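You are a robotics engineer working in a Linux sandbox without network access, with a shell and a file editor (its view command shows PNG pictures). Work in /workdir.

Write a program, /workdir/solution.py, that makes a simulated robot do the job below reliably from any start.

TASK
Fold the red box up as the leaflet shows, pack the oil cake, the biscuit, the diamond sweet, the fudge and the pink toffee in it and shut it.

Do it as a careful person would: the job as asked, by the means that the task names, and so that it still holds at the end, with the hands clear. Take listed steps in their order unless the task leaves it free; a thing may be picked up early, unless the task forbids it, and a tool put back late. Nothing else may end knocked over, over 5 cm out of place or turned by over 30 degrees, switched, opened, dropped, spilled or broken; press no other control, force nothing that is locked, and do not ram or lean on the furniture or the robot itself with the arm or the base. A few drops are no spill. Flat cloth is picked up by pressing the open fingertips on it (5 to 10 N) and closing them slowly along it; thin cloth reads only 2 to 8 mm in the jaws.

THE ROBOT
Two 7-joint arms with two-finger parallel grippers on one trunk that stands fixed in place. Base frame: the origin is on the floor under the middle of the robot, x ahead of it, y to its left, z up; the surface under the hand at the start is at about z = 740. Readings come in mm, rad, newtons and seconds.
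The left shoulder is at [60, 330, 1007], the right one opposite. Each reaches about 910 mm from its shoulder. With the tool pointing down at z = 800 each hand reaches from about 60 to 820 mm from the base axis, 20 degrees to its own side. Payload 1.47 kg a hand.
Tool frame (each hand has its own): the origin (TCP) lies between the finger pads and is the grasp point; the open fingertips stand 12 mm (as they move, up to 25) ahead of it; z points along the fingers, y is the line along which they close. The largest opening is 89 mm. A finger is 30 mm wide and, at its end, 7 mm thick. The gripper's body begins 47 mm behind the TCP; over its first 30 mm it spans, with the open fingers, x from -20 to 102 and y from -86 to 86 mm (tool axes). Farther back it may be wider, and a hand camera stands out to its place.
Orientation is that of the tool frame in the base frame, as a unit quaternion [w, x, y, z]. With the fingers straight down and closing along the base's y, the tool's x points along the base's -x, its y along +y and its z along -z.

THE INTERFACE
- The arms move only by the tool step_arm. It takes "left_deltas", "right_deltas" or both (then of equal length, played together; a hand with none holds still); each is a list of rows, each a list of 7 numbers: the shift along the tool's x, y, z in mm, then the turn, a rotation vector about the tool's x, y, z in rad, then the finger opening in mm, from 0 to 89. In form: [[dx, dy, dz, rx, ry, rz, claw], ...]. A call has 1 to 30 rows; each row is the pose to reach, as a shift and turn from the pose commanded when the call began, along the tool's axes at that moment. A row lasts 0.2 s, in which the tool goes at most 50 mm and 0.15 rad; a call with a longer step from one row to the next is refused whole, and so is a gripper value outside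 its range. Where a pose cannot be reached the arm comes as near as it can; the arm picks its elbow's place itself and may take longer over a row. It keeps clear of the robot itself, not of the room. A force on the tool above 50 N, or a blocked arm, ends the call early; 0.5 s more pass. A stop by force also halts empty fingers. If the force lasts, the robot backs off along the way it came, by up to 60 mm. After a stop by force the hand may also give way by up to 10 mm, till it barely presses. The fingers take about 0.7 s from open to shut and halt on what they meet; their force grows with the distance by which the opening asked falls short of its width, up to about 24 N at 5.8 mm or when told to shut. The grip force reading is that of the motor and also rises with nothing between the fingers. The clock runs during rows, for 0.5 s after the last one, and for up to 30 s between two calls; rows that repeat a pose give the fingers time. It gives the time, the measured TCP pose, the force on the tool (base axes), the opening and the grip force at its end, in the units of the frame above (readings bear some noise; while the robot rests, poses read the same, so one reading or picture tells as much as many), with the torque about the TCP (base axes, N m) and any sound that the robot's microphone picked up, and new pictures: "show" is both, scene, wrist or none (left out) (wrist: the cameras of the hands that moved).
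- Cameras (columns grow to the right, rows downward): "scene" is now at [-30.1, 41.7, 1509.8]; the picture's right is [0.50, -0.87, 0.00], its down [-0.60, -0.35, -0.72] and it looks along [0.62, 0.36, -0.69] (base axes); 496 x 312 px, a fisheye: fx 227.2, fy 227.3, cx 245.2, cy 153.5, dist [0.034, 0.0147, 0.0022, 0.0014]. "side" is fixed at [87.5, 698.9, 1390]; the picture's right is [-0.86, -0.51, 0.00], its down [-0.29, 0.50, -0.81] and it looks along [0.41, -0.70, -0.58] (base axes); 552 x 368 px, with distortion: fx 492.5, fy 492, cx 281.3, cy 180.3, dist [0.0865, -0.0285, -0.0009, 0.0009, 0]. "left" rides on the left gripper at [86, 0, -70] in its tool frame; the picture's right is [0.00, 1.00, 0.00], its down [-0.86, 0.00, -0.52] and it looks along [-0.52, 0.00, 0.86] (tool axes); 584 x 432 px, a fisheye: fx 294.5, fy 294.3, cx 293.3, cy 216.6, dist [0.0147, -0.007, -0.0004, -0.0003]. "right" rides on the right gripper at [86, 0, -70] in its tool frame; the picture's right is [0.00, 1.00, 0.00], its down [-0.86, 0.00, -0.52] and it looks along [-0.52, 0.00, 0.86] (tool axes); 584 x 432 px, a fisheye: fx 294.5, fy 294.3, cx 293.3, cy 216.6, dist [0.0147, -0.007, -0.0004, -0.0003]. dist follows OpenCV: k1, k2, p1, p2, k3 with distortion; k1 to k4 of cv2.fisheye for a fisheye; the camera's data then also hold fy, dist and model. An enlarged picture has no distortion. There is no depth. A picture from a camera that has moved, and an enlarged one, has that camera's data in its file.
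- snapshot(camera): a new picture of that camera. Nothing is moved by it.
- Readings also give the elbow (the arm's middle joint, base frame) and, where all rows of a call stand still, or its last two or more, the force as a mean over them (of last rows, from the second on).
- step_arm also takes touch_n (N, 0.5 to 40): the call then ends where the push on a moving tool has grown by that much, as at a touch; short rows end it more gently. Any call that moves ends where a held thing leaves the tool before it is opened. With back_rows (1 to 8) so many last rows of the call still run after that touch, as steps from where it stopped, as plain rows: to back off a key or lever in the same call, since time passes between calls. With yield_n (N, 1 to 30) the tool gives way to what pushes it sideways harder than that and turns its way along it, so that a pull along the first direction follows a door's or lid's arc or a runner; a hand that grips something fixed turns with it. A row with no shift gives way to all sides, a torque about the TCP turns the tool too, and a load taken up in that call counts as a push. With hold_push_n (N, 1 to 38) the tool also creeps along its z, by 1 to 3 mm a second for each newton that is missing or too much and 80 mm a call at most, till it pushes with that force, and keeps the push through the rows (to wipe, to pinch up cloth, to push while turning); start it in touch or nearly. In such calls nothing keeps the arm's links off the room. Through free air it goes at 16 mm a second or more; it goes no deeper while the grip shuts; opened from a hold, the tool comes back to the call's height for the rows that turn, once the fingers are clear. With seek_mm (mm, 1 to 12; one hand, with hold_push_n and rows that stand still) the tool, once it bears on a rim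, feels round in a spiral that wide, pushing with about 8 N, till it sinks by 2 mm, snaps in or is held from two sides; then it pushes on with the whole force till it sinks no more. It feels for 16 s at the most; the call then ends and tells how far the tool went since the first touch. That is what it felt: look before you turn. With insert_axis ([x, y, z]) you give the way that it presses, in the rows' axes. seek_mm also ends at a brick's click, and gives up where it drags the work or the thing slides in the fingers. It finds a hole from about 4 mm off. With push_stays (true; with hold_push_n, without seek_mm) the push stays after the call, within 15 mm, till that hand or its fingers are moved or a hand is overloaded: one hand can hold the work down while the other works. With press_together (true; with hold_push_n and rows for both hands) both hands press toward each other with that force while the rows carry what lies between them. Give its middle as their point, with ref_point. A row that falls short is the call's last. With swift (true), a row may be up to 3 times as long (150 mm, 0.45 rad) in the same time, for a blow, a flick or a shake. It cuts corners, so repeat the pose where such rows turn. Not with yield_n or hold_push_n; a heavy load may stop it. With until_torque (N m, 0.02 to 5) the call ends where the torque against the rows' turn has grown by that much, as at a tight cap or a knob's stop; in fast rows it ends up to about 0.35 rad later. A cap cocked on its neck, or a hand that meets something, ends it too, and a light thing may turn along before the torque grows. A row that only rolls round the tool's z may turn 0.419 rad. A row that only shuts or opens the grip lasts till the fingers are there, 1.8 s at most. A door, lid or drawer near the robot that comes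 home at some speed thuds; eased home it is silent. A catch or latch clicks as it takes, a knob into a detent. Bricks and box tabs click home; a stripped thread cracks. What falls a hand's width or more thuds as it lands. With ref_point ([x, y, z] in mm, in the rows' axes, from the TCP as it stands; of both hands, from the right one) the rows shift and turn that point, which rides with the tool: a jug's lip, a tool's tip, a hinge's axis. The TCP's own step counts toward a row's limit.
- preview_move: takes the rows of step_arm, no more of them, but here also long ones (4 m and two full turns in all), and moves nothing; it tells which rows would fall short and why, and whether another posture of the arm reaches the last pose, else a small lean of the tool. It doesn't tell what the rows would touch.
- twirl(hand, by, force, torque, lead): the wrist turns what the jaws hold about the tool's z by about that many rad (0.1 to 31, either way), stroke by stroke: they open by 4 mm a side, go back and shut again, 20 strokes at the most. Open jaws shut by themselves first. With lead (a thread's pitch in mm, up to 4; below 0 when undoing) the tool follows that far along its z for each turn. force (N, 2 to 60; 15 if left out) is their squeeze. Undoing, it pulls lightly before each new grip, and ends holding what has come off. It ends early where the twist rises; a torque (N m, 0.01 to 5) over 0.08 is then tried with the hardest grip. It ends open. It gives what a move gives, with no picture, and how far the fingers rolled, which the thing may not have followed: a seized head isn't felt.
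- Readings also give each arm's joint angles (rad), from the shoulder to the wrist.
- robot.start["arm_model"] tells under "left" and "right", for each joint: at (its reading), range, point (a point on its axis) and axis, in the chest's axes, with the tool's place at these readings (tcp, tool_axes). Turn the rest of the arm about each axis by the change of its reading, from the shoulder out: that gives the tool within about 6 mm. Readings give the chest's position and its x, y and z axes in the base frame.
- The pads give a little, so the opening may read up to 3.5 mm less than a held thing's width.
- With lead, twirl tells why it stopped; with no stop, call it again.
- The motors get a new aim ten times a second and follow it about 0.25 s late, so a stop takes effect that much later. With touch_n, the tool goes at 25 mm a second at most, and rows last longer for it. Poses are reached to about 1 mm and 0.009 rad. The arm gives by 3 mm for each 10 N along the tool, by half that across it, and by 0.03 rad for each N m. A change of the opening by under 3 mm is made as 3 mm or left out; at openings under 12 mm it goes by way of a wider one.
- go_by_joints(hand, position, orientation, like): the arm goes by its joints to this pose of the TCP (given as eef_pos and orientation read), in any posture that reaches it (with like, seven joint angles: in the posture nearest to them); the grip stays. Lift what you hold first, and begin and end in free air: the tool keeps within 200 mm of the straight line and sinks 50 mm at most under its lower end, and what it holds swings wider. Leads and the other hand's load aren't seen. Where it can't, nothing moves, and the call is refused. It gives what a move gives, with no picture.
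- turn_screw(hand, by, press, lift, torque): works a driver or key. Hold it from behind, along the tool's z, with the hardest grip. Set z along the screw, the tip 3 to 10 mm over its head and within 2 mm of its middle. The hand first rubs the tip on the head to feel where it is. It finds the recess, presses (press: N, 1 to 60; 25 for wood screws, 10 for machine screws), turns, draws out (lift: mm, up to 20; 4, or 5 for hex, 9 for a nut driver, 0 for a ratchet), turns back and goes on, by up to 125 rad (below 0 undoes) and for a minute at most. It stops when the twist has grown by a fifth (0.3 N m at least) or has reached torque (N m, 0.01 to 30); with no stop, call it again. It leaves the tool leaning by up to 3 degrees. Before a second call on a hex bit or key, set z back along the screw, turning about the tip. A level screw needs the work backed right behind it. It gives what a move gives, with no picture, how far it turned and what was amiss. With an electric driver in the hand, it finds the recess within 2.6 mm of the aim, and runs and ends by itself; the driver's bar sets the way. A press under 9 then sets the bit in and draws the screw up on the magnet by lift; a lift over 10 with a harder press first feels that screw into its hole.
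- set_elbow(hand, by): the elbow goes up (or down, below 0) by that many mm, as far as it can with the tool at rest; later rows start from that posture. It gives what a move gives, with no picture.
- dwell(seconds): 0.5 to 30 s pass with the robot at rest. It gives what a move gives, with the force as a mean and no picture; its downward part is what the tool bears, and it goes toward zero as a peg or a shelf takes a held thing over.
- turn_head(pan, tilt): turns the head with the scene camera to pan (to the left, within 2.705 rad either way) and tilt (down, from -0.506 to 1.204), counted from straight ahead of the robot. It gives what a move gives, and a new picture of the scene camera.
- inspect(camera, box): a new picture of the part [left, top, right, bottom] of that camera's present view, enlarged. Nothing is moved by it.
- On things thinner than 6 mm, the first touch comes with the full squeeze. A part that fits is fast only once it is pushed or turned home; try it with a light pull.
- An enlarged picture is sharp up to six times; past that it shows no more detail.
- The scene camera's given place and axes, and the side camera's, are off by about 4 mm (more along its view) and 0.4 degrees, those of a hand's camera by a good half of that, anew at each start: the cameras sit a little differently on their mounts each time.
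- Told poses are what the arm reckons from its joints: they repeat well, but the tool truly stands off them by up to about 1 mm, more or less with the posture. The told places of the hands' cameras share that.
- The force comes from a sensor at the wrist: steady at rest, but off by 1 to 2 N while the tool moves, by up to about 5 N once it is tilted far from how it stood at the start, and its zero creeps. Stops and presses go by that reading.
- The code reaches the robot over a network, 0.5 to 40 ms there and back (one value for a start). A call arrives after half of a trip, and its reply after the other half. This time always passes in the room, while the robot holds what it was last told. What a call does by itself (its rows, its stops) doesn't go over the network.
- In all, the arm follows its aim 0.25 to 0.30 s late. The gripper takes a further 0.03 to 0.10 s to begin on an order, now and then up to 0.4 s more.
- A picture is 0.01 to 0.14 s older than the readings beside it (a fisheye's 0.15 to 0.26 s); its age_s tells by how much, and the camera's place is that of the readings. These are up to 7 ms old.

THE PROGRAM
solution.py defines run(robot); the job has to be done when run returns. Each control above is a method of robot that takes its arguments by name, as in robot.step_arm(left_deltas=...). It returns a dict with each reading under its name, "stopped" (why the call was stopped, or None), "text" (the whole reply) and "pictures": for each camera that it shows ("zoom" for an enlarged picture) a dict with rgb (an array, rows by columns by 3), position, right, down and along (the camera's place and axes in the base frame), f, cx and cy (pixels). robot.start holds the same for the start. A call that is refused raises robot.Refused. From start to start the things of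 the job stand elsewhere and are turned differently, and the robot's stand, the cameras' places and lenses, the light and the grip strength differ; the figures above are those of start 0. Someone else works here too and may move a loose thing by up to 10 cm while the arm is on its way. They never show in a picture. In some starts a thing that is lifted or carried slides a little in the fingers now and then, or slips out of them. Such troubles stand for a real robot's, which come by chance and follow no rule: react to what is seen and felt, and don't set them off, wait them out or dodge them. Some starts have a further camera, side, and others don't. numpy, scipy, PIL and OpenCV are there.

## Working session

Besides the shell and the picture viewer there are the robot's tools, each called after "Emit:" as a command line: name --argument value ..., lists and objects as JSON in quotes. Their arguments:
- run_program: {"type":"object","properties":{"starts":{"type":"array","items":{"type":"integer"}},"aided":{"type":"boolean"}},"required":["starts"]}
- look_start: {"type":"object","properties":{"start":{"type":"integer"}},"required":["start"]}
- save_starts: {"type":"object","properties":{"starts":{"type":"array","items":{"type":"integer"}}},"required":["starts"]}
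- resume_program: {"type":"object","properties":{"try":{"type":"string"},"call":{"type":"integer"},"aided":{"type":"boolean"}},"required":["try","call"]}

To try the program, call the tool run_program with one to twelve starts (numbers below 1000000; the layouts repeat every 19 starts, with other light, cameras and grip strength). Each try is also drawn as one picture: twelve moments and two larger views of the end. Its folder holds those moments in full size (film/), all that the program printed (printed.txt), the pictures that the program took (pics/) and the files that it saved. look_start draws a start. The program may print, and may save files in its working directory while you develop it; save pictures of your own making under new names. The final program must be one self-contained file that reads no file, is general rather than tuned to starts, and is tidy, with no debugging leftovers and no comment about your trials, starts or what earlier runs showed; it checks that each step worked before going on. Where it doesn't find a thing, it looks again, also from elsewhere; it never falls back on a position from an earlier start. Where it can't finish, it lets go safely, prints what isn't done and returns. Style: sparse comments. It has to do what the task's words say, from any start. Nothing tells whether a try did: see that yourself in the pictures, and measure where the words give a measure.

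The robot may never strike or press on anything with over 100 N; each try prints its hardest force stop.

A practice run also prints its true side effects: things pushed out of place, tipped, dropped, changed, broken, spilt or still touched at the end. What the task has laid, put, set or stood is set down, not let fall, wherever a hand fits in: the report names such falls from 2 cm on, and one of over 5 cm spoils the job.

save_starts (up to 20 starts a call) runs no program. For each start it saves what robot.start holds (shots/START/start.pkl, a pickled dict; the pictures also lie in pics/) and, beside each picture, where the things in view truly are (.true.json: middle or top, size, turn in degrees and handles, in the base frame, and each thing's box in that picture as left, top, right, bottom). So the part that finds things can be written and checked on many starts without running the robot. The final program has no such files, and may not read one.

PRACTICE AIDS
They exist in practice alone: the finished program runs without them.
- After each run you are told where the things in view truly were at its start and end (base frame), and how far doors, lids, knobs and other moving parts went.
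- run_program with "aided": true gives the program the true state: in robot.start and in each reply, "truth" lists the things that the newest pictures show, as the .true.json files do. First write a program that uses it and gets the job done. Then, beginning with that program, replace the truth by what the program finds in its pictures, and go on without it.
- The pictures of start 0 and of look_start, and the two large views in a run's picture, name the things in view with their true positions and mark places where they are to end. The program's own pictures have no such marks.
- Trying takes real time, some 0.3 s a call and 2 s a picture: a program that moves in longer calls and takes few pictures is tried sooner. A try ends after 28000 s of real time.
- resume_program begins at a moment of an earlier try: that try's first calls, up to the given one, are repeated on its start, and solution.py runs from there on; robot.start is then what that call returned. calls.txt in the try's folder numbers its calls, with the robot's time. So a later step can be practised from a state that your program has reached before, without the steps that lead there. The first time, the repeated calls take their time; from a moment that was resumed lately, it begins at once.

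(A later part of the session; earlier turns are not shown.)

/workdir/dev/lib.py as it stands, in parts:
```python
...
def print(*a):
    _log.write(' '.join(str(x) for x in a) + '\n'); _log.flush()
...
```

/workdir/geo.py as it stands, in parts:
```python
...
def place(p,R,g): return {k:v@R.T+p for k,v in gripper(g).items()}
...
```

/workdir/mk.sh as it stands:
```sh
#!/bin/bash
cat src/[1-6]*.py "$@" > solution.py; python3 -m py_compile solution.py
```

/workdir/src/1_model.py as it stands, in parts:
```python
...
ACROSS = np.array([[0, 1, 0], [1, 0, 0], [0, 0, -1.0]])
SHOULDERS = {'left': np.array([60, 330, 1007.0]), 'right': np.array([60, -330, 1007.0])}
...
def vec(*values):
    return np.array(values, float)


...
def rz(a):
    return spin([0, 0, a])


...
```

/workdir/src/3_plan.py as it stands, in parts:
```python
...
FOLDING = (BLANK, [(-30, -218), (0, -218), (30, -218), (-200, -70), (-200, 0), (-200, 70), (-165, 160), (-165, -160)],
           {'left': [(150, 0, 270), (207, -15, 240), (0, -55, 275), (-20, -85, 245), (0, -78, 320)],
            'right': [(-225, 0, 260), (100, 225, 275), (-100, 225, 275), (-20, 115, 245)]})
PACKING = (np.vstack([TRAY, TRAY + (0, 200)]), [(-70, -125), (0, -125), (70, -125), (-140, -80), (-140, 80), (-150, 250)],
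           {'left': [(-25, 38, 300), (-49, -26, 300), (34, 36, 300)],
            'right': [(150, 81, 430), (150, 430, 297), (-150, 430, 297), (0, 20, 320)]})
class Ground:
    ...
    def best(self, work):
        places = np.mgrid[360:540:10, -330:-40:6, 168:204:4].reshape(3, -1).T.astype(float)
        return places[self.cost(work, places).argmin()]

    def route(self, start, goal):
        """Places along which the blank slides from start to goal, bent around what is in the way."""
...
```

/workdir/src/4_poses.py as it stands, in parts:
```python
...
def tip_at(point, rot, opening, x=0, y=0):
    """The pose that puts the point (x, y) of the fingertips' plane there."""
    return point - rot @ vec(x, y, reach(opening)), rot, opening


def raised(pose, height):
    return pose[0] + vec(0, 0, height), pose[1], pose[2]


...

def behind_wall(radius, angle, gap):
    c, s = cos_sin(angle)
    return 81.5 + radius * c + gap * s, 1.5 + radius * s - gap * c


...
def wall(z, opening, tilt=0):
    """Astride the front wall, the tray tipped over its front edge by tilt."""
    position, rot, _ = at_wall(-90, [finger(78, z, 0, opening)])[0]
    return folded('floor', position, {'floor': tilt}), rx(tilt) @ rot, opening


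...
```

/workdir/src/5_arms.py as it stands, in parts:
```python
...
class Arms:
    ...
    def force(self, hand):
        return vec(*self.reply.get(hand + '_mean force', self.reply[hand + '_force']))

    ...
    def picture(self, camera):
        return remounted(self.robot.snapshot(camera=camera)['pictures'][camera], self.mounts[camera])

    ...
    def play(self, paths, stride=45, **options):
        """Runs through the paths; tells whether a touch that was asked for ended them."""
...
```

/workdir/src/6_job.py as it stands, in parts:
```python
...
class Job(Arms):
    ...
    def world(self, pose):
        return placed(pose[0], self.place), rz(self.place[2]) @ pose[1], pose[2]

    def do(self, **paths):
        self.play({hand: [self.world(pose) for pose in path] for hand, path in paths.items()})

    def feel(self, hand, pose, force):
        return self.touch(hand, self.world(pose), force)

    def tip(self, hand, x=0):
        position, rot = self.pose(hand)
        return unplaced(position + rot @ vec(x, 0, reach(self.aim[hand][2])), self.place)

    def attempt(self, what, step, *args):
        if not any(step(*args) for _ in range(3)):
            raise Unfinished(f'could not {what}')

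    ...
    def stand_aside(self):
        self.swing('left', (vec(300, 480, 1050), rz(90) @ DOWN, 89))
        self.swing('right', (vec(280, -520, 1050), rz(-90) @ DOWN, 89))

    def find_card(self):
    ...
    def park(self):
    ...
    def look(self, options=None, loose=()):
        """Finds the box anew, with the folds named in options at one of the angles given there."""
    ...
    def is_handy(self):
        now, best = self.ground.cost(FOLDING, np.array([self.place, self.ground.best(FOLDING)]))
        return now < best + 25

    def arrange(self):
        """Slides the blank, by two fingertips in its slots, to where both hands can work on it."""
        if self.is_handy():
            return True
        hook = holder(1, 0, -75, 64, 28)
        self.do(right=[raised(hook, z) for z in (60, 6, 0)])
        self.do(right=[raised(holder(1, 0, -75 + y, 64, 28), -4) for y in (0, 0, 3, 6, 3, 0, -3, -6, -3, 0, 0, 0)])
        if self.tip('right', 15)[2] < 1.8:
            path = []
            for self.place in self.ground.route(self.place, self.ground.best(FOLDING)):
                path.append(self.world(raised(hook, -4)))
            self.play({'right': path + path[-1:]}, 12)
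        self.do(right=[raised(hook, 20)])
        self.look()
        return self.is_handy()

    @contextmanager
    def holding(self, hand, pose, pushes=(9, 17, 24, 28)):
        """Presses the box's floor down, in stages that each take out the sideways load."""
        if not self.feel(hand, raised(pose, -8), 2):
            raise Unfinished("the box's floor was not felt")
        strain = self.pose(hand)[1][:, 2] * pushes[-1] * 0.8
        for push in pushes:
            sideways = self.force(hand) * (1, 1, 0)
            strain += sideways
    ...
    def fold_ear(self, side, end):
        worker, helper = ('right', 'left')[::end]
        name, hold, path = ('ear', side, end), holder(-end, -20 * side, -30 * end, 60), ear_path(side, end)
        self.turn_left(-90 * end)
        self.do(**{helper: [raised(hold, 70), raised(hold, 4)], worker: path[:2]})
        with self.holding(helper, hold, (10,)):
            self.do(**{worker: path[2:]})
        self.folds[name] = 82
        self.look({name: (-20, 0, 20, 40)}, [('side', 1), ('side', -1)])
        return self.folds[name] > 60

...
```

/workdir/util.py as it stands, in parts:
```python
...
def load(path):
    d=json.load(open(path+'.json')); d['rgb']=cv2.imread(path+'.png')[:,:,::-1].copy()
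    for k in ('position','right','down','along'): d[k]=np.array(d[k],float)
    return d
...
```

```bash
cd /workdir && python3 - <<'E'
p='src/4_poses.py'; s=open(p).read()
s=s.replace('''def behind_wall(''','''def pegs(gap, z):
    """Both hands' fingertips in two opposite notches of the blank's outline."""
    return {'left': tip_at(vec(-96.5 - gap, -153 - gap, z), ACROSS, 20),
            'right': tip_at(vec(115.5 + 2 * gap, 145 + gap * 0.7, z), rz(90) @ ACROSS, 0)}


def behind_wall(''')
open(p,'w').write(s)
p='src/6_job.py'; s=open(p).read()
a=s.index("    def arrange(self):"); b=s.index("    @contextmanager")
s=s[:a]+'''    def arrange(self):
        """Slides the blank, caught between the hands, to where both can work on it."""
        if self.is_handy():
            return True
        way_in = [pegs(*step) for step in ((7, 110), (7, 15), (7, 0.3), (7, 0.3), (3, 0.3), (0, 0.3), (0, 0.3))]
        self.do(**{hand: [step[hand] for step in way_in] for hand in SHOULDERS})
        self.slide(self.ground.route(self.place, self.ground.best(FOLDING)), way_in[-1])
        self.do(**{hand: [step[hand] for step in way_in[::-2]] for hand in SHOULDERS})
        self.look()
        return self.is_handy()

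'''+s[b:]
s=s.replace('''    def feel(self''','''    def slide(self, route, poses):
        """Moves the box over the table by hands that keep these poses on it."""
        paths = {hand: [] for hand in poses}
        for self.place in [*route, route[-1]]:
            for hand, pose in poses.items():
                paths[hand].append(self.world(pose))
        self.play(paths, 12)

    def feel(self''')
s=s.replace('''        path = []
        for self.place in np.linspace(self.place, self.ground.best(PACKING), 6):
            path.append(self.world(wall(12, 0)))
        self.play({'left': path + path[-1:]}, 12)
''','''        self.slide(np.linspace(self.place, self.ground.best(PACKING), 6), {'left': wall(12, 0)})
''')
s=s.replace("with self.holding(helper, hold, (10,)):","with self.holding(helper, hold, (9, 17, 24)):")
s=s.replace('''        self.folds[name] = 82
        self.look({name: (-20, 0, 20, 40)}, [('side', 1), ('side', -1)])
        return self.folds[name] > 60''','''        self.folds[name], before = 82, self.place
        self.look({name: (-20, 0, 20, 40)}, [('side', 1), ('side', -1)])
        return self.folds[name] > 60 and (np.abs(self.place - before) < (6, 6, 3)).all()''')
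open(p,'w').write(s)
E
cat > dev/t2.py <<'E'


def run(robot):
    self = Job(robot)
    self.find_card()
    self.attempt('see the blank clearly', self.calibrate, 'right')
    self.look()
    print(self.place, self.ground.best(FOLDING))
    self.attempt('slide the blank into reach', self.arrange)
    print(self.place)
E
./mk.sh dev/t2.py dev/spy.py; python3 - <<'E'
import json,glob
for n in range(19):
    f=glob.glob(f'/workdir/shots/{n}/pics/*scene.true.json')
    T=[]
    for g in glob.glob(f'/workdir/shots/{n}/pics/*.true.json'):
        d=json.load(open(g)); d=d if isinstance(d,list) else d.get('things',d)
        T+=[t for t in d if t['name']=='red box']
    print(n,[(t['centre'][:2],t['yaw']%360) for t in T[:1]],end='; ')
E
```

```text
0 [([463.0, -102.0], 172.0)]; 1 [([466.0, -104.0], 269.0)]; 2 [([536.0, -229.0], 194.0)]; 3 [([387.0, -168.0], 224.0)]; 4 [([525.0, -219.0], 162.0)]; 5 [([357.0, -36.0], 191.0)]; 6 [([463.0, -124.0], 208.0)]; 7 [([514.0, -292.0], 173.0)]; 8 [([477.0, -192.0], 236.0)]; 9 [([417.0, -115.0], 250.0)]; 10 [([451.0, -76.0], 236.0)]; 11 [([430.0, -10.0], 246.0)]; 12 [([376.0, -167.0], 260.0)]; 13 [([402.0, -33.0], 262.0)]; 14 [([522.0, -128.0], 170.0)]; 15 [([509.0, -204.0], 167.0)]; 16 [([577.0, -217.0], 195.0)]; 17 [([381.0, -150.0], 277.0)]; 18 [([385.0, -151.0], 245.0)]; 
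```

```bash
cd /workdir && python3 - <<'E'
p='src/4_poses.py'; s=open(p).read()
s=s.replace("def pegs(gap, z):","def pegs(side, gap, z):").replace("vec(-96.5 - gap, -153","vec(side * (96.5 + gap), -153").replace("vec(115.5 + 2 * gap, 145","vec(-side * (115.5 + 2 * gap), 145")
open(p,'w').write(s)
p='src/6_job.py'; s=open(p).read()
s=s.replace("        way_in = [pegs(*step)","        side = 1 if self.place[2] < 200 else -1\n        way_in = [pegs(side, *step)")
open(p,'w').write(s)
E
./mk.sh dev/t2.py dev/spy.py
```

```text
(no output)
```

Emit:
run_program --starts '[1,16,11,4]' --aided true

```text
start 1: the program ran to its end; ended at 60 s after 25 calls; force stops 0; side effects: none; picture: runs/050_start1/film.png
truly, at the start (base frame, mm): red box middle [466.0, -104.0, 741.0], turned -91.0 degrees; oil cake middle [642.0, 264.0, 762.0], turned 102.0 degrees; red box inside top [468.0, -104.0, 743.0], turned -91.0 degrees; biscuit middle [617.0, 185.0, 756.0], turned 102.0 degrees; diamond sweet middle [562.0, 247.0, 756.0], turned 110.0 degrees; fudge middle [536.0, 168.0, 758.0], turned -174.0 degrees; pink toffee middle [482.0, 230.0, 757.0], turned 95.0 degrees; red box back wall middle [573.0, -106.0, 741.0], turned to -0.0 degrees (shut 90.0, open 0.0); red box left back ear middle [574.0, 1.0, 741.0], turned to 0.0 degrees (shut 90.0, open 0.0); red box left side middle [468.0, 3.0, 741.0], turned to -0.0 degrees (shut 90.0, open 0.0); cotton wick middle [445.0, 352.0, 757.0], turned 90.0 degrees; cotton wick middle [395.0, 352.0, 757.0], turned 90.0 degrees; cotton wick middle [495.0, 352.0, 757.0], turned 90.0 degrees; red box right back ear middle [570.0, -212.0, 741.0], turned to 0.0 degrees (shut 90.0, open 0.0); red box right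 side middle [464.0, -210.0, 741.0], turned to -0.0 degrees (shut 90.0, open 0.0); red box lid middle [674.0, -108.0, 741.0], turned to 0.0 degrees (shut 90.0, open 0.0)
truly, at the end (base frame, mm): red box middle [452.0, -139.0, 742.0], turned -175.0 degrees; oil cake middle [642.0, 264.0, 762.0], turned 102.0 degrees; red box inside top [452.0, -141.0, 743.0], turned -175.0 degrees; biscuit middle [617.0, 185.0, 756.0], turned 102.0 degrees; diamond sweet middle [562.0, 247.0, 756.0], turned 110.0 degrees; fudge middle [536.0, 168.0, 758.0], turned -174.0 degrees; pink toffee middle [482.0, 230.0, 757.0], turned 95.0 degrees; red box inner wall middle [438.0, 23.0, 742.0], turned to 0.0 degrees (shut 90.0, open 0.0); red box lid middle [470.0, -347.0, 742.0], turned to 0.0 degrees (shut 90.0, open 0.0); red box wall top middle [441.0, -4.0, 742.0], turned to 0.0 degrees (shut 90.0, open 0.0); red box front wall middle [443.0, -33.0, 742.0], turned to 0.0 degrees (shut 90.0, open 0.0); red box back wall middle [461.0, -246.0, 742.0], turned to -0.0 degrees (shut 90.0, open 0.0); red box right lid wing middle [374.0, -358.0, 742.0], turned to 0.0 degrees (shut 90.0, open 0.0); red box left lid wing middle [566.0, -342.0, 742.0], turned to 0.0 degrees (shut 90.0, open 0.0); red box left front ear middle [549.0, -23.0, 742.0], turned to 0.0 degrees (shut 90.0, open 0.0); red box right back ear middle [355.0, -254.0, 742.0], turned to -0.0 degrees (shut 90.0, open 0.0)
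truly, parts that move: red box back wall turns from 90 (shut) to 0 (open) degrees: -0 at the start, -0.1 to -0 on the way, -0 at the end; red box left back ear turns from 90 (shut) to 0 (open) degrees: 0 at the start, 0 to 0 on the way, 0 at the end; red box left side turns from 90 (shut) to 0 (open) degrees: -0 at the start, -0.1 to -0 on the way, 0 at the end; red box right back ear turns from 90 (shut) to 0 (open) degrees: 0 at the start, -0.1 to 0.1 on the way, -0 at the end; red box right side turns from 90 (shut) to 0 (open) degrees: -0 at the start, -0.1 to -0 on the way, -0.1 at the end; red box lid turns from 90 (shut) to 0 (open) degrees: 0 at the start, 0 to 0 on the way, 0 at the end; red box front wall turns from 90 (shut) to 0 (open) degrees: -0 at the start, -0 to -0 on the way, 0 at the end; red box left lid wing turns from 90 (shut) to 0 (open) degrees: 0 at the start, 0 to 0 on the way, 0 at the end
[ 466.8 -102.9  269. ] [ 450. -126.  180.]
[ 453.2 -137.3  185. ]

start 16: the program ran to its end; ended at 40 s after 19 calls; force stops 0; side effects: none; picture: runs/050_start16/film.png
truly, at the start (base frame, mm): red box middle [577.0, -217.0, 741.0], turned -165.0 degrees; oil cake middle [680.0, 157.0, 762.0], turned 80.0 degrees; red box inside top [578.0, -219.0, 743.0], turned -165.0 degrees; biscuit middle [627.0, 94.0, 756.0], turned 80.0 degrees; diamond sweet middle [599.0, 172.0, 756.0], turned 88.0 degrees; fudge middle [546.0, 108.0, 758.0], turned 164.0 degrees; pink toffee middle [518.0, 186.0, 757.0], turned 73.0 degrees; cotton wick middle [445.0, 252.0, 757.0], turned 90.0 degrees; cotton wick middle [395.0, 252.0, 757.0], turned 90.0 degrees; cotton wick middle [495.0, 252.0, 757.0], turned 90.0 degrees; red box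 right front ear middle [446.0, -142.0, 741.0], turned to -0.0 degrees (shut 90.0, open 0.0); red box right side middle [474.0, -246.0, 741.0], turned to -0.0 degrees (shut 90.0, open 0.0); oil cup middle [442.0, 324.0, 751.0], turned 90.0 degrees; cotton wick middle [545.0, 252.0, 757.0], turned 90.0 degrees; red box front wall middle [549.0, -114.0, 741.0], turned to -0.0 degrees (shut 90.0, open 0.0); leaf-lined board middle [593.0, 136.0, 744.0], turned 80.0 degrees
truly, at the end (base frame, mm): red box middle [495.0, -184.0, 742.0], turned -175.0 degrees; oil cake middle [680.0, 157.0, 762.0], turned 80.0 degrees; red box inside top [495.0, -186.0, 743.0], turned -175.0 degrees; biscuit middle [627.0, 94.0, 756.0], turned 80.0 degrees; diamond sweet middle [599.0, 172.0, 756.0], turned 88.0 degrees; fudge middle [546.0, 108.0, 758.0], turned 164.0 degrees; pink toffee middle [518.0, 186.0, 757.0], turned 73.0 degrees; red box inner wall middle [482.0, -21.0, 742.0], turned to -0.0 degrees (shut 90.0, open 0.0); red box right lid wing middle [416.0, -403.0, 742.0], turned to 0.0 degrees (shut 90.0, open 0.0); red box lid middle [512.0, -392.0, 741.0], turned to 0.0 degrees (shut 90.0, open 0.0); red box wall top middle [484.0, -49.0, 742.0], turned to -0.0 degrees (shut 90.0, open 0.0); red box right back ear middle [397.0, -299.0, 742.0], turned to 0.0 degrees (shut 90.0, open 0.0); red box back wall middle [503.0, -290.0, 742.0], turned to -0.0 degrees (shut 90.0, open 0.0); red box front wall middle [486.0, -78.0, 742.0], turned to -0.0 degrees (shut 90.0, open 0.0); red box right front ear middle [380.0, -86.0, 742.0], turned to 0.1 degrees (shut 90.0, open 0.0); red box lid flap middle [520.0, -488.0, 741.0], turned to 0.0 degrees (shut 90.0, open 0.0)
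truly, parts that move: red box right front ear turns from 90 (shut) to 0 (open) degrees: -0 at the start, -0 to 0.1 on the way, 0.1 at the end; red box right side turns from 90 (shut) to 0 (open) degrees: -0 at the start, -0 to -0 on the way, -0 at the end; red box front wall turns from 90 (shut) to 0 (open) degrees: -0 at the start, -0 to -0 on the way, -0 at the end; red box wall top turns from 90 (shut) to 0 (open) degrees: -0 at the start, -0 to -0 on the way, -0 at the end; red box inner wall turns from 90 (shut) to 0 (open) degrees: 0 at the start, 0 to 0 on the way, -0 at the end; red box right back ear turns from 90 (shut) to 0 (open) degrees: 0 at the start, 0 to 0 on the way, 0 at the end; red box back wall turns from 90 (shut) to 0 (open) degrees: -0 at the start, -0 to -0 on the way, -0 at the end; red box left side turns from 90 (shut) to 0 (open) degrees: -0 at the start, -0 to 0.1 on the way, 0.1 at the end
[ 577.7 -218.1  195.4] [ 450. -156.  180.]
[ 494.9 -183.8  184.8]

start 11: the program ran to its end; ended at 55 s after 24 calls; force stops 0; side effects: none; picture: runs/050_start11/film.png
truly, at the start (base frame, mm): red box middle [430.0, -10.0, 741.0], turned -114.0 degrees; oil cake middle [540.0, 309.0, 762.0], turned 103.0 degrees; red box inside top [432.0, -11.0, 743.0], turned -114.0 degrees; biscuit middle [516.0, 230.0, 756.0], turned 103.0 degrees; diamond sweet middle [460.0, 291.0, 756.0], turned 111.0 degrees; fudge middle [436.0, 212.0, 758.0], turned -173.0 degrees; pink toffee middle [380.0, 273.0, 757.0], turned 96.0 degrees; cotton wick middle [445.0, 402.0, 757.0], turned 90.0 degrees; cotton wick middle [495.0, 402.0, 757.0], turned 90.0 degrees; cotton wick middle [395.0, 402.0, 757.0], turned 90.0 degrees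; cotton wick middle [545.0, 402.0, 757.0], turned 90.0 degrees; oil cup middle [442.0, 474.0, 751.0], turned 90.0 degrees; leaf-lined board middle [468.0, 256.0, 744.0], turned 103.0 degrees; oil cup middle [546.0, 474.0, 751.0], turned 90.0 degrees; cotton wick middle [595.0, 402.0, 757.0], turned 90.0 degrees; oil cup middle [494.0, 550.0, 751.0], turned 90.0 degrees
truly, at the end (base frame, mm): red box middle [465.0, -99.0, 742.0], turned -178.0 degrees; oil cake middle [540.0, 309.0, 762.0], turned 103.0 degrees; red box inside top [465.0, -101.0, 743.0], turned -178.0 degrees; biscuit middle [516.0, 230.0, 756.0], turned 103.0 degrees; diamond sweet middle [460.0, 291.0, 756.0], turned 111.0 degrees; fudge middle [436.0, 212.0, 758.0], turned -173.0 degrees; pink toffee middle [380.0, 273.0, 757.0], turned 96.0 degrees; red box inner wall middle [460.0, 64.0, 742.0], turned to 0.0 degrees (shut 90.0, open 0.0); red box lid middle [471.0, -308.0, 742.0], turned to 0.1 degrees (shut 90.0, open 0.0); red box wall top middle [461.0, 36.0, 742.0], turned to -0.1 degrees (shut 90.0, open 0.0); red box front wall middle [462.0, 7.0, 742.0], turned to 0.0 degrees (shut 90.0, open 0.0); red box right lid wing middle [375.0, -313.0, 742.0], turned to 0.0 degrees (shut 90.0, open 0.0); red box back wall middle [468.0, -206.0, 742.0], turned to -0.0 degrees (shut 90.0, open 0.0); red box lid flap middle [473.0, -404.0, 742.0], turned to 0.0 degrees (shut 90.0, open 0.0); red box left lid wing middle [567.0, -308.0, 742.0], turned to -0.1 degrees (shut 90.0, open 0.0); red box right front ear middle [355.0, 5.0, 742.0], turned to 0.0 degrees (shut 90.0, open 0.0)
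truly, parts that move: red box right side turns from 90 (shut) to 0 (open) degrees: -0 at the start, -0.3 to -0 on the way, -0.3 at the end; red box front wall turns from 90 (shut) to 0 (open) degrees: -0 at the start, -0 to -0 on the way, 0 at the end; red box right front ear turns from 90 (shut) to 0 (open) degrees: -0 at the start, -0 to -0 on the way, 0 at the end; red box wall top turns from 90 (shut) to 0 (open) degrees: -0 at the start, -0.2 to -0 on the way, -0.1 at the end; red box right back ear turns from 90 (shut) to 0 (open) degrees: 0 at the start, 0 to 0 on the way, 0 at the end; red box back wall turns from 90 (shut) to 0 (open) degrees: -0 at the start, -0 to -0 on the way, -0 at the end; red box inner wall turns from 90 (shut) to 0 (open) degrees: 0 at the start, 0 to 0.2 on the way, 0 at the end; red box left front ear turns from 90 (shut) to 0 (open) degrees: -0 at the start, -0 to -0 on the way, -0 at the end
[429.6 -10.  245.8] [450. -90. 180.]
[464.1 -99.7 181.5]

start 4: the program ran to its end; ended at 69 s after 29 calls; force stops 0; side effects: none; picture: runs/050_start4/film.png
truly, at the start (base frame, mm): red box middle [525.0, -219.0, 741.0], turned 162.0 degrees; oil cake middle [494.0, 45.0, 762.0], turned -95.0 degrees; red box inside top [525.0, -221.0, 743.0], turned 162.0 degrees; biscuit middle [541.0, 113.0, 756.0], turned -95.0 degrees; diamond sweet middle [576.0, 38.0, 756.0], turned -87.0 degrees; fudge middle [623.0, 106.0, 758.0], turned -11.0 degrees; pink toffee middle [657.0, 31.0, 757.0], turned -102.0 degrees; red box right side middle [424.0, -186.0, 741.0], turned to -0.0 degrees (shut 90.0, open 0.0); cotton wick middle [445.0, 252.0, 757.0], turned 90.0 degrees; cotton wick middle [395.0, 252.0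, 757.0], turned 90.0 degrees; cotton wick middle [495.0, 252.0, 757.0], turned 90.0 degrees; red box right front ear middle [458.0, -84.0, 741.0], turned to -0.0 degrees (shut 90.0, open 0.0); red box right back ear middle [391.0, -287.0, 741.0], turned to 0.0 degrees (shut 90.0, open 0.0); oil cup middle [442.0, 324.0, 751.0], turned 90.0 degrees; cotton wick middle [545.0, 252.0, 757.0], turned 90.0 degrees; red box front wall middle [559.0, -118.0, 741.0], turned to -0.0 degrees (shut 90.0, open 0.0)
truly, at the end (base frame, mm): red box middle [427.0, -195.0, 742.0], turned -179.0 degrees; oil cake middle [494.0, 45.0, 762.0], turned -95.0 degrees; red box inside top [427.0, -196.0, 743.0], turned -179.0 degrees; biscuit middle [541.0, 113.0, 756.0], turned -95.0 degrees; diamond sweet middle [576.0, 38.0, 756.0], turned -87.0 degrees; fudge middle [623.0, 106.0, 758.0], turned -11.0 degrees; pink toffee middle [657.0, 31.0, 757.0], turned -102.0 degrees; red box inner wall middle [426.0, -32.0, 742.0], turned to -0.0 degrees (shut 90.0, open 0.0); red box lid middle [429.0, -403.0, 742.0], turned to 0.1 degrees (shut 90.0, open 0.0); red box wall top middle [426.0, -60.0, 742.0], turned to -0.0 degrees (shut 90.0, open 0.0); red box front wall middle [426.0, -88.0, 742.0], turned to 0.0 degrees (shut 90.0, open 0.0); red box right lid wing middle [333.0, -407.0, 742.0], turned to 0.0 degrees (shut 90.0, open 0.0); red box back wall middle [428.0, -302.0, 742.0], turned to -0.1 degrees (shut 90.0, open 0.0); red box right front ear middle [320.0, -88.0, 742.0], turned to 0.0 degrees (shut 90.0, open 0.0); red box lid flap middle [430.0, -500.0, 742.0], turned to 0.0 degrees (shut 90.0, open 0.0); red box left lid wing middle [525.0, -405.0, 742.0], turned to -0.0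 degrees (shut 90.0, open 0.0)
truly, parts that move: red box right side turns from 90 (shut) to 0 (open) degrees: -0 at the start, -0 to -0 on the way, -0 at the end; red box right front ear turns from 90 (shut) to 0 (open) degrees: -0 at the start, -0 to -0 on the way, 0 at the end; red box right back ear turns from 90 (shut) to 0 (open) degrees: 0 at the start, 0 to 0 on the way, 0 at the end; red box front wall turns from 90 (shut) to 0 (open) degrees: -0 at the start, -0 to -0 on the way, 0 at the end; red box back wall turns from 90 (shut) to 0 (open) degrees: -0 at the start, -0.2 to -0 on the way, -0.1 at the end; red box wall top turns from 90 (shut) to 0 (open) degrees: -0 at the start, -0 to -0 on the way, -0 at the end; red box lid flap turns from 90 (shut) to 0 (open) degrees: 0 at the start, 0 to 0 on the way, 0 at the end; red box right lid wing turns from 90 (shut) to 0 (open) degrees: 0 at the start, 0 to 0 on the way, 0 at the end
[ 523.7 -219.1  161.6] [ 410. -186.  180.]
[ 425.6 -194.1  180.6]
```

```bash
cd /workdir && for s in 1 16 4; do echo -- $s; grep -E "arrange|slide|look  " runs/050_start$s/log.txt | cut -c1-230; done; grep -n "reach\|finger" NOTES* 2>/dev/null | head; ls
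```

```text
-- 1
[13] 24.4 park<look  |l F=[0.8 0.1 0. ] w=88.9 |r F=[-0.2  0.6 -0.2] w=88.9
   == look  -> None [ 466.8 -102.9  269. ] err=[-1.1  0.8 -0. ]  [1.0]
[15] 29.4 arrange<g  |l F=[-0.2 -0.3  0.3] w=19.4 |r F=[-0.2  0.4  0. ] w=0.0
[16] 33.7 slide<arrange  |l F=[0.5 0.3 0.3] w=19.4 |r F=[-2.9 -1.1  6.5] w=0.0 <red box [454.0, -110.0, 742.0] -127.0 0>
[17] 37.6 slide<arrange  |l F=[ 0.1 -0.1  0.4] w=19.4 |r F=[-0.4 -0.4 -0.3] w=0.0 <red box [496.0, -162.0, 742.0] -154.0 0>
[18] 39.4 arrange<g  |l F=[0.2 0.1 0.2] w=19.4 |r F=[-0.4 -0.2 -0.3] w=0.0
[19] 42.9 park<look  |l F=[ 0.2 -0.   0.3] w=88.9 |r F=[-0.5 -0.2 -0.2] w=88.9
   == look  -> None [ 496.1 -160.9  206.4] err=[-0.6 -0.9  0.4]  [0.93]
   == arrange () -> False [ 496.1 -160.9  206.4]   
[21] 48.5 arrange<g  |l F=[-0.1  0.2  0.3] w=19.4 |r F=[-0.3 -0.1 -0.1] w=0.0
[22] 53.4 slide<arrange  |l F=[-0.1  0.1  0.5] w=19.4 |r F=[ 0.7 -0.6  8.6] w=0.0 <red box [459.0, -136.0, 742.0] -175.0 0>
[23] 56.0 arrange<g  |l F=[-0.2  0.2  0.4] w=19.4 |r F=[-0.3 -0.2 -0.4] w=0.0 <red box [452.0, -139.0, 742.0] -175.0 0>
[24] 59.5 park<look  |l F=[0.2 0.1 0.3] w=88.6 |r F=[-0.2 -0.1 -0. ] w=88.9
   == look  -> None [ 453.2 -137.3  185. ] err=[-1.4 -1.6 -0. ]  [0.99]
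   == arrange () -> True [ 453.2 -137.3  185. ]   
-- 16
[13] 22.7 park<look  |l F=[-0.4  0.5 -0. ] w=88.8 |r F=[-0.1  0.2 -0.3] w=88.8
   == look  -> None [ 577.7 -218.1  195.4] err=[-0.4  1.3  0.4]  [1.0]
[15] 27.6 arrange<g  |l F=[ 0.1 -0.   0.1] w=19.6 |r F=[-0.2  0.1 -0.2] w=0.0
[16] 34.0 slide<arrange  |l F=[-0.   0.1  0. ] w=19.6 |r F=[-2.4  0.4  4.9] w=0.0 <red box [487.0, -181.0, 742.0] -176.0 0>
[17] 36.6 arrange<g  |l F=[-0.   0.1  0.1] w=19.6 |r F=[-0.4  0.1 -0.3] w=0.0 <red box [495.0, -184.0, 742.0] -175.0 0>
[18] 40.2 park<look  |l F=[-0.1 -0.1  0.2] w=88.8 |r F=[ 0.1  0.1 -0.4] w=88.8
   == look  -> None [ 494.9 -183.8  184.8] err=[ 0.1 -0.2 -0.2]  [0.9]
   == arrange () -> True [ 494.9 -183.8  184.8]   
-- 4
[13] 22.7 park<look  |l F=[-0.7  0.1  0.2] w=89.0 |r F=[ 0.2 -0.1 -0.2] w=89.0
   == look  -> None [ 523.7 -219.1  161.6] err=[ 1.2  0.5 -0.4]  [1.0]
[15] 27.7 arrange<g  |l F=[0.1 0.1 0.1] w=19.5 |r F=[0.1 0.1 0.2] w=0.0
[16] 34.1 slide<arrange  |l F=[-0.1  0.1 -0.3] w=19.5 |r F=[0.1 2.3 6. ] w=0.0 <red box [447.0, -197.0, 742.0] 176.0 0>
[17] 35.9 arrange<g  |l F=[-0.4 -0.   0.3] w=19.5 |r F=[ 0.1 -0.2  0.1] w=0.0 <red box [453.0, -199.0, 742.0] 176.0 0>
[18] 39.5 park<look  |l F=[ 0.1  0.  -0.1] w=88.3 |r F=[ 0.3 -0.  -0. ] w=89.0
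   == look  -> None [ 451.7 -198.5  176.2] err=[ 1.3 -0.4  0.2]  [0.87]
   == arrange () -> False [ 451.7 -198.5  176.2]   
[20] 44.3 arrange<g  |l F=[0.3 0.4 0.2] w=20.5 |r F=[-0.2 -0.1 -0.2] w=0.0
[21] 48.4 slide<arrange  |l F=[0.1 0.1 0. ] w=20.5 |r F=[0.6 2.5 5.8] w=0.0 <red box [427.0, -193.0, 741.0] 179.0 0>
[22] 50.2 arrange<g  |l F=[-0.3  0.6  0.5] w=20.5 |r F=[ 0.4  0.4 -0.3] w=0.0 <red box [433.0, -194.0, 742.0] 180.0 0>
[23] 53.8 park<look  |l F=[-0.3  0.  -0.3] w=89.0 |r F=[ 0.2 -0.1 -0.1] w=89.0
   == look  -> None [ 431.5 -193.6  179.7] err=[ 1.5 -0.4 -0.3]  [0.92]
   == arrange () -> False [ 431.5 -193.6  179.7]   
[25] 58.9 arrange<g  |l F=[ 0.2  0.1 -0.3] w=19.5 |r F=[ 0.1 -0.1 -0.2] w=0.0
[26] 63.2 slide<arrange  |l F=[-0.4  0.3  0.1] w=19.5 |r F=[0.6 2.2 5.3] w=0.0 <red box [419.0, -193.0, 742.0] -180.0 0>
[27] 65.0 arrange<g  |l F=[-0.3 -0.3  0. ] w=19.5 |r F=[ 0.2  0.  -0.3] w=0.0 <red box [427.0, -195.0, 742.0] -179.0 0>
[28] 68.6 park<look  |l F=[-0.2 -0.1 -0. ] w=89.0 |r F=[ 0.3 -0.1  0. ] w=89.0
   == look  -> None [ 425.6 -194.1  180.6] err=[ 1.4 -0.9 -0.4]  [0.93]
   == arrange () -> True [ 425.6 -194.1  180.6]   
__pycache__
dev
geo.py
last.sh
mk.sh
pics
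runs
sheet.py
shots
solution.py
src
start0
util.py
v
```

```bash
cd /workdir && python3 - <<'E'
p='src/4_poses.py'; s=open(p).read()
a=s.index("def pegs("); b=s.index("def behind_wall(")
s=s[:a]+s[b:]
open(p,'w').write(s)
p='src/6_job.py'; s=open(p).read()
a=s.index("    def arrange(self):"); b=s.index("    @contextmanager")
s=s[:a]+'''    def arrange(self):
        """Slides the blank, under the fingertips of both hands, to where both can work on it."""
        if self.is_handy():
            return True
        press = {'left': tip_at(vec(0, -130, 0), ACROSS, 0), 'right': tip_at(vec(0, 190, 0), ACROSS, 0)}
        self.do(**{hand: [raised(pose, z) for z in (100, 20, 6, 3, 0, 0)] for hand, pose in press.items()})
        self.slide(self.ground.route(self.place, self.ground.best(FOLDING)), press)
        self.do(**{hand: [raised(pose, z) for z in (5, 30)] for hand, pose in press.items()})
        self.look()
        return self.is_handy()

'''+s[b:]
open(p,'w').write(s)
E
./mk.sh dev/t2.py dev/spy.py
```

```text
(no output)
```

Emit:
run_program --starts '[1,17]' --aided true

```text
start 1: the program ran to its end; ended at 74 s after 36 calls; force stops 0; side effects: none; picture: runs/051_start1/film.png
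truly, at the start (base frame, mm): red box middle [466.0, -104.0, 741.0], turned -91.0 degrees; oil cake middle [642.0, 264.0, 762.0], turned 102.0 degrees; red box inside top [468.0, -104.0, 743.0], turned -91.0 degrees; biscuit middle [617.0, 185.0, 756.0], turned 102.0 degrees; diamond sweet middle [562.0, 247.0, 756.0], turned 110.0 degrees; fudge middle [536.0, 168.0, 758.0], turned -174.0 degrees; pink toffee middle [482.0, 230.0, 757.0], turned 95.0 degrees; red box back wall middle [573.0, -106.0, 741.0], turned to -0.0 degrees (shut 90.0, open 0.0); red box left back ear middle [574.0, 1.0, 741.0], turned to 0.0 degrees (shut 90.0, open 0.0); red box left side middle [468.0, 3.0, 741.0], turned to -0.0 degrees (shut 90.0, open 0.0); cotton wick middle [445.0, 352.0, 757.0], turned 90.0 degrees; cotton wick middle [395.0, 352.0, 757.0], turned 90.0 degrees; cotton wick middle [495.0, 352.0, 757.0], turned 90.0 degrees; red box right back ear middle [570.0, -212.0, 741.0], turned to 0.0 degrees (shut 90.0, open 0.0); red box right side middle [464.0, -210.0, 741.0], turned to -0.0 degrees (shut 90.0, open 0.0); red box lid middle [674.0, -108.0, 741.0], turned to 0.0 degrees (shut 90.0, open 0.0)
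truly, at the end (base frame, mm): red box middle [454.0, -129.0, 742.0], turned -175.0 degrees; oil cake middle [642.0, 264.0, 762.0], turned 102.0 degrees; red box inside top [454.0, -131.0, 743.0], turned -175.0 degrees; biscuit middle [617.0, 185.0, 756.0], turned 102.0 degrees; diamond sweet middle [562.0, 247.0, 756.0], turned 110.0 degrees; fudge middle [536.0, 168.0, 758.0], turned -174.0 degrees; pink toffee middle [482.0, 230.0, 757.0], turned 95.0 degrees; red box inner wall middle [438.0, 33.0, 742.0], turned to -0.1 degrees (shut 90.0, open 0.0); red box lid middle [473.0, -336.0, 741.0], turned to 0.0 degrees (shut 90.0, open 0.0); red box wall top middle [441.0, 6.0, 742.0], turned to 0.1 degrees (shut 90.0, open 0.0); red box front wall middle [443.0, -23.0, 742.0], turned to -0.0 degrees (shut 90.0, open 0.0); red box right lid wing middle [378.0, -349.0, 742.0], turned to 0.2 degrees (shut 90.0, open 0.0); red box back wall middle [464.0, -235.0, 742.0], turned to 0.0 degrees (shut 90.0, open 0.0); red box lid flap middle [483.0, -433.0, 742.0], turned to 0.5 degrees (shut 90.0, open 0.0); red box left front ear middle [549.0, -12.0, 742.0], turned to 0.0 degrees (shut 90.0, open 0.0); red box left lid wing middle [570.0, -330.0, 742.0], turned to 0.5 degrees (shut 90.0, open 0.0)
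truly, parts that move: red box back wall turns from 90 (shut) to 0 (open) degrees: -0 at the start, -0 to -0 on the way, 0 at the end; red box left back ear turns from 90 (shut) to 0 (open) degrees: 0 at the start, 0 to 0 on the way, 0 at the end; red box left side turns from 90 (shut) to 0 (open) degrees: -0 at the start, -0 to 0.1 on the way, 0.1 at the end; red box right back ear turns from 90 (shut) to 0 (open) degrees: 0 at the start, -0.1 to 0.1 on the way, 0.1 at the end; red box right side turns from 90 (shut) to 0 (open) degrees: -0 at the start, -0 to -0 on the way, 0 at the end; red box lid turns from 90 (shut) to 0 (open) degrees: 0 at the start, 0 to 0 on the way, 0 at the end; red box front wall turns from 90 (shut) to 0 (open) degrees: -0 at the start, -0 to -0 on the way, -0 at the end; red box left lid wing turns from 90 (shut) to 0 (open) degrees: 0 at the start, 0 to 0.5 on the way, 0.5 at the end
[ 467.  -102.5  268.8] [ 450. -126.  180.]
[ 455.2 -128.1  185.4]

start 17: the program ran to its end; ended at 74 s after 36 calls; force stops 0; side effects: none; picture: runs/051_start17/film.png
truly, at the start (base frame, mm): red box middle [381.0, -150.0, 741.0], turned -83.0 degrees; oil cake middle [380.0, 39.0, 762.0], turned -72.0 degrees; red box inside top [383.0, -149.0, 743.0], turned -83.0 degrees; biscuit middle [396.0, 120.0, 756.0], turned -72.0 degrees; diamond sweet middle [458.0, 65.0, 756.0], turned -64.0 degrees; fudge middle [474.0, 146.0, 758.0], turned 12.0 degrees; pink toffee middle [535.0, 90.0, 757.0], turned -79.0 degrees; red box back wall middle [487.0, -136.0, 741.0], turned to -0.0 degrees (shut 90.0, open 0.0); cotton wick middle [445.0, 252.0, 757.0], turned 90.0 degrees; cotton wick middle [395.0, 252.0, 757.0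], turned 90.0 degrees; cotton wick middle [495.0, 252.0, 757.0], turned 90.0 degrees; leaf-lined board middle [446.0, 99.0, 744.0], turned -72.0 degrees; red box left back ear middle [472.0, -30.0, 741.0], turned to 0.0 degrees (shut 90.0, open 0.0); red box left side middle [367.0, -44.0, 741.0], turned to 0.0 degrees (shut 90.0, open 0.0); red box right back ear middle [500.0, -241.0, 741.0], turned to 0.0 degrees (shut 90.0, open 0.0); red box right side middle [395.0, -255.0, 741.0], turned to -0.0 degrees (shut 90.0, open 0.0)
truly, at the end (base frame, mm): red box middle [458.0, -232.0, 742.0], turned -173.0 degrees; oil cake middle [380.0, 39.0, 762.0], turned -72.0 degrees; red box inside top [458.0, -233.0, 743.0], turned -173.0 degrees; biscuit middle [396.0, 120.0, 756.0], turned -72.0 degrees; diamond sweet middle [458.0, 65.0, 756.0], turned -64.0 degrees; fudge middle [474.0, 146.0, 758.0], turned 12.0 degrees; pink toffee middle [535.0, 90.0, 757.0], turned -79.0 degrees; red box inner wall middle [439.0, -70.0, 742.0], turned to 0.0 degrees (shut 90.0, open 0.0); red box lid middle [482.0, -439.0, 741.0], turned to 0.0 degrees (shut 90.0, open 0.0); red box wall top middle [443.0, -97.0, 741.0], turned to 0.0 degrees (shut 90.0, open 0.0); red box front wall middle [446.0, -126.0, 742.0], turned to -0.0 degrees (shut 90.0, open 0.0); red box right lid wing middle [386.0, -453.0, 742.0], turned to 0.2 degrees (shut 90.0, open 0.0); red box back wall middle [470.0, -338.0, 741.0], turned to 0.0 degrees (shut 90.0, open 0.0); red box lid flap middle [493.0, -535.0, 742.0], turned to 0.5 degrees (shut 90.0, open 0.0); red box left front ear middle [552.0, -113.0, 742.0], turned to 0.1 degrees (shut 90.0, open 0.0); red box right back ear middle [364.0,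 -349.0, 742.0], turned to 0.1 degrees (shut 90.0, open 0.0)
truly, parts that move: red box back wall turns from 90 (shut) to 0 (open) degrees: -0 at the start, -0 to -0 on the way, 0 at the end; red box left back ear turns from 90 (shut) to 0 (open) degrees: 0 at the start, 0 to 0.2 on the way, 0.2 at the end; red box left side turns from 90 (shut) to 0 (open) degrees: 0 at the start, 0 to 0.1 on the way, 0.1 at the end; red box right back ear turns from 90 (shut) to 0 (open) degrees: 0 at the start, 0 to 0.1 on the way, 0.1 at the end; red box right side turns from 90 (shut) to 0 (open) degrees: -0 at the start, -0 to -0 on the way, 0 at the end; red box lid turns from 90 (shut) to 0 (open) degrees: 0 at the start, 0 to 0 on the way, 0 at the end; red box front wall turns from 90 (shut) to 0 (open) degrees: -0 at the start, -0.1 to -0 on the way, -0 at the end; red box left lid wing turns from 90 (shut) to 0 (open) degrees: 0 at the start, 0 to 0.2 on the way, 0.2 at the end
[ 379.2 -148.7  277.3] [ 450. -228.  180.]
[ 457.2 -230.4  186.4]
```

```bash
cd /workdir && for s in 1 17; do echo -- $s; grep -E "arrange|slide|look  " runs/051_start$s/log.txt | cut -c1-230; done
```

```text
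-- 1
[13] 24.5 park<look  |l F=[ 0.7 -0.1  0.1] w=88.9 |r F=[-0.3  0.5 -0.1] w=88.9
   == look  -> None [ 467.  -102.5  268.8] err=[-1.5  0.9 -0.2]  [1.0]
[15] 29.1 arrange<g  |l F=[-1.6 -1.9  7.4] w=0.0 |r F=[ 0.8 -0.6  5.4] w=0.0
[16] 33.1 slide<arrange  |l F=[2.5 2.6 9.2] w=0.0 |r F=[-1.9 -2.8  6.3] w=0.0 <red box [447.0, -117.0, 741.0] -114.0 0>
[17] 36.9 slide<arrange  |l F=[ 3.6 -2.2 10.3] w=0.0 |r F=[-2.5 -2.1  6.5] w=0.0 <red box [458.0, -139.0, 742.0] -147.0 0>
[18] 38.0 arrange<g  |l F=[-0.4  0.2  0.6] w=0.0 |r F=[-0.1 -0.1 -0.4] w=0.0
[19] 39.9 park<look  |l F=[ 0.3 -0.3  0.8] w=88.9 |r F=[ 0.1 -0.2  0.2] w=88.9
[25] 53.7 park<look  |l F=[-0.1  0.4  0.4] w=88.9 |r F=[-0.7  0.1 -0.3] w=88.9
   == look  -> None [ 458.9 -138.5  212.6] err=[-1.9  0.7 -0.4]  [1.0]
   == arrange () -> False [ 458.9 -138.5  212.6]   
[27] 56.9 arrange<g  |l F=[ 0.5 -1.8  7.5] w=0.0 |r F=[ 2.1 -1.1  6.8] w=0.0
[28] 60.9 slide<arrange  |l F=[ 1.6 -3.6 10. ] w=0.0 |r F=[-2.2 -2.4  7. ] w=0.0 <red box [454.0, -131.0, 742.0] -167.0 0>
[29] 62.6 arrange<g  |l F=[0.2 0.2 0.5] w=0.0 |r F=[-0.1 -0.2 -0.1] w=0.0
[30] 64.6 park<look  |l F=[ 0.3 -0.2  0.8] w=88.9 |r F=[-0.  -0.3  0.3] w=88.9
   == look  -> None [ 455.2 -130.5  192.9] err=[-1.5 -1.2 -0.1]  [0.98]
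   == arrange () -> False [ 455.2 -130.5  192.9]   
[32] 67.4 arrange<g  |l F=[ 0.6 -3.5  7.5] w=0.0 |r F=[2.2 0.4 6.2] w=0.0
[33] 71.4 slide<arrange  |l F=[ 1.3 -3.7 10.3] w=0.0 |r F=[-1.4 -2.7  7.3] w=0.0
[34] 72.4 arrange<g  |l F=[ 0.2 -0.2  0.4] w=0.0 |r F=[0.1 0.1 0.4] w=0.0
[35] 74.3 park<look  |l F=[ 0.4 -0.3  1. ] w=88.9 |r F=[ 0.  -0.2  0.2] w=88.9
   == look  -> None [ 455.2 -128.1  185.4] err=[-1.3 -0.8  0.4]  [1.0]
   == arrange () -> True [ 455.2 -128.1  185.4]   
-- 17
[13] 23.3 park<look  |l F=[ 0.3 -0.1 -0.3] w=88.9 |r F=[-0.1  0.1 -0.3] w=88.9
   == look  -> None [ 379.2 -148.7  277.3] err=[-1.5 -1.6  0.3]  [0.77]
[15] 28.1 arrange<g  |l F=[-2.4 -1.2  6.6] w=0.0 |r F=[ 1.1 -2.7  6.1] w=0.0
[16] 33.0 slide<arrange  |l F=[3.8 0.6 8.6] w=0.0 |r F=[ 0.2 -2.9  7.6] w=0.0 <red box [421.0, -190.0, 742.0] -109.0 0>
[17] 37.4 slide<arrange  |l F=[ 3.6 -1.6  9.5] w=0.0 |r F=[ 0.1 -0.2  0. ] w=0.0 <red box [477.0, -218.0, 742.0] -145.0 0>
[18] 38.5 arrange<g  |l F=[-0.3 -0.2  0.1] w=0.0 |r F=[ 0.1  0.  -0.4] w=0.0
[19] 40.5 park<look  |l F=[ 0.1 -0.6  0.4] w=88.9 |r F=[ 0.2  0.  -0.1] w=88.9
[25] 54.3 park<look  |l F=[-0.2  0.5 -0.3] w=88.9 |r F=[-0.2  0.2 -0.3] w=88.9
   == look  -> None [ 475.3 -217.1  214.5] err=[ 0.9 -1.7 -0.5]  [1.0]
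   == arrange () -> False [ 475.3 -217.1  214.5]   
[27] 57.5 arrange<g  |l F=[-0.2 -2.2  6. ] w=0.0 |r F=[ 1.7 -1.3  5. ] w=0.0
[28] 61.4 slide<arrange  |l F=[ 0.4 -2.6  8.2] w=0.0 |r F=[-1.9 -3.   7.2] w=0.0 <red box [468.0, -231.0, 741.0] -164.0 0>
[29] 62.4 arrange<g  |l F=[-0.1 -0.1  0. ] w=0.0 |r F=[0.3 0.1 0.1] w=0.0
[30] 64.3 park<look  |l F=[ 0.2 -0.2  0. ] w=88.9 |r F=[ 0.6 -0.2  0.1] w=88.9
   == look  -> None [ 466.8 -230.7  195.8] err=[ 1.1 -0.6 -0.2]  [0.71]
   == arrange () -> False [ 466.8 -230.7  195.8]   
[32] 67.1 arrange<g  |l F=[ 0.4 -2.8  6.2] w=0.0 |r F=[ 1.2 -1.6  5.2] w=0.0
[33] 71.0 slide<arrange  |l F=[ 0.6 -2.9  7.9] w=0.0 |r F=[-0.7 -3.7  7.4] w=0.0 <red box [458.0, -231.0, 741.0] -173.0 0>
[34] 72.0 arrange<g  |l F=[-0.3 -0.  -0.2] w=0.0 |r F=[ 0.2  0.  -0.6] w=0.0
[35] 73.9 park<look  |l F=[ 0.2 -0.5  0.2] w=88.9 |r F=[ 0.3 -0.2 -0.1] w=88.9
   == look  -> None [ 457.2 -230.4  186.4] err=[ 0.6 -1.7 -0.6]  [1.0]
   == arrange () -> True [ 457.2 -230.4  186.4]   
```

```bash
cd /workdir && cat > dev/t2.py <<'E'


def pegs(side, gap, z):
    return {'left': tip_at(vec(side * (96.5 + gap), -153 - gap, z), ACROSS, 20),
            'right': tip_at(vec(-side * (115.5 + 2 * gap), 145 + gap * 0.7, z), rz(90) @ ACROSS, 0)}

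def run(robot):
    self = Job(robot)
    def truth():
        self.picture('right'); b = robot.T['red box']; self.place = vec(*b['centre'][:2], b['yaw'] % 360); return self.place.copy()
    self.stand_aside(); self.place = vec(466, -104, 269); self.park()
    for z, stride, gap in ((0.3, 4, 0), (-1.5, 12, 0), (-1.5, 4, 0), (-1.5, 12, 3), (-3, 12, 2), (-1.5, 6, 3)):
      for k in range(2):
        p0 = truth(); goal = vec(450, -140, 225) if p0[2] > 245 else vec(466, -104, 265); side = -1
        way_in = [pegs(side, *step) for step in ((8, 110), (8, 15), (8, z), (8, z), (gap, z), (gap, z))]
        self.do(**{hand: [step[hand] for step in way_in] for hand in SHOULDERS})
        f0 = self.force('left')[2], self.force('right')[2]
        paths = {hand: [] for hand in SHOULDERS}
        for self.place in [*np.linspace(p0, goal, 8), goal]:
            for hand in paths: paths[hand].append(self.world(way_in[-1][hand]))
        self.play(paths, stride)
        f1 = self.force('left')[2], self.force('right')[2]; zz = self.tip('left')[2], self.tip('right')[2]
        self.do(**{hand: [raised(way_in[-1][hand], h) for h in (6, 100)] for hand in SHOULDERS})
        print((z, stride, gap), 'miss', truth() - goal, 'Fz', np.array(f0), np.array(f1), 'z', np.array(zz))
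E
./mk.sh dev/t2.py dev/spy.py
```

```text
(no output)
```

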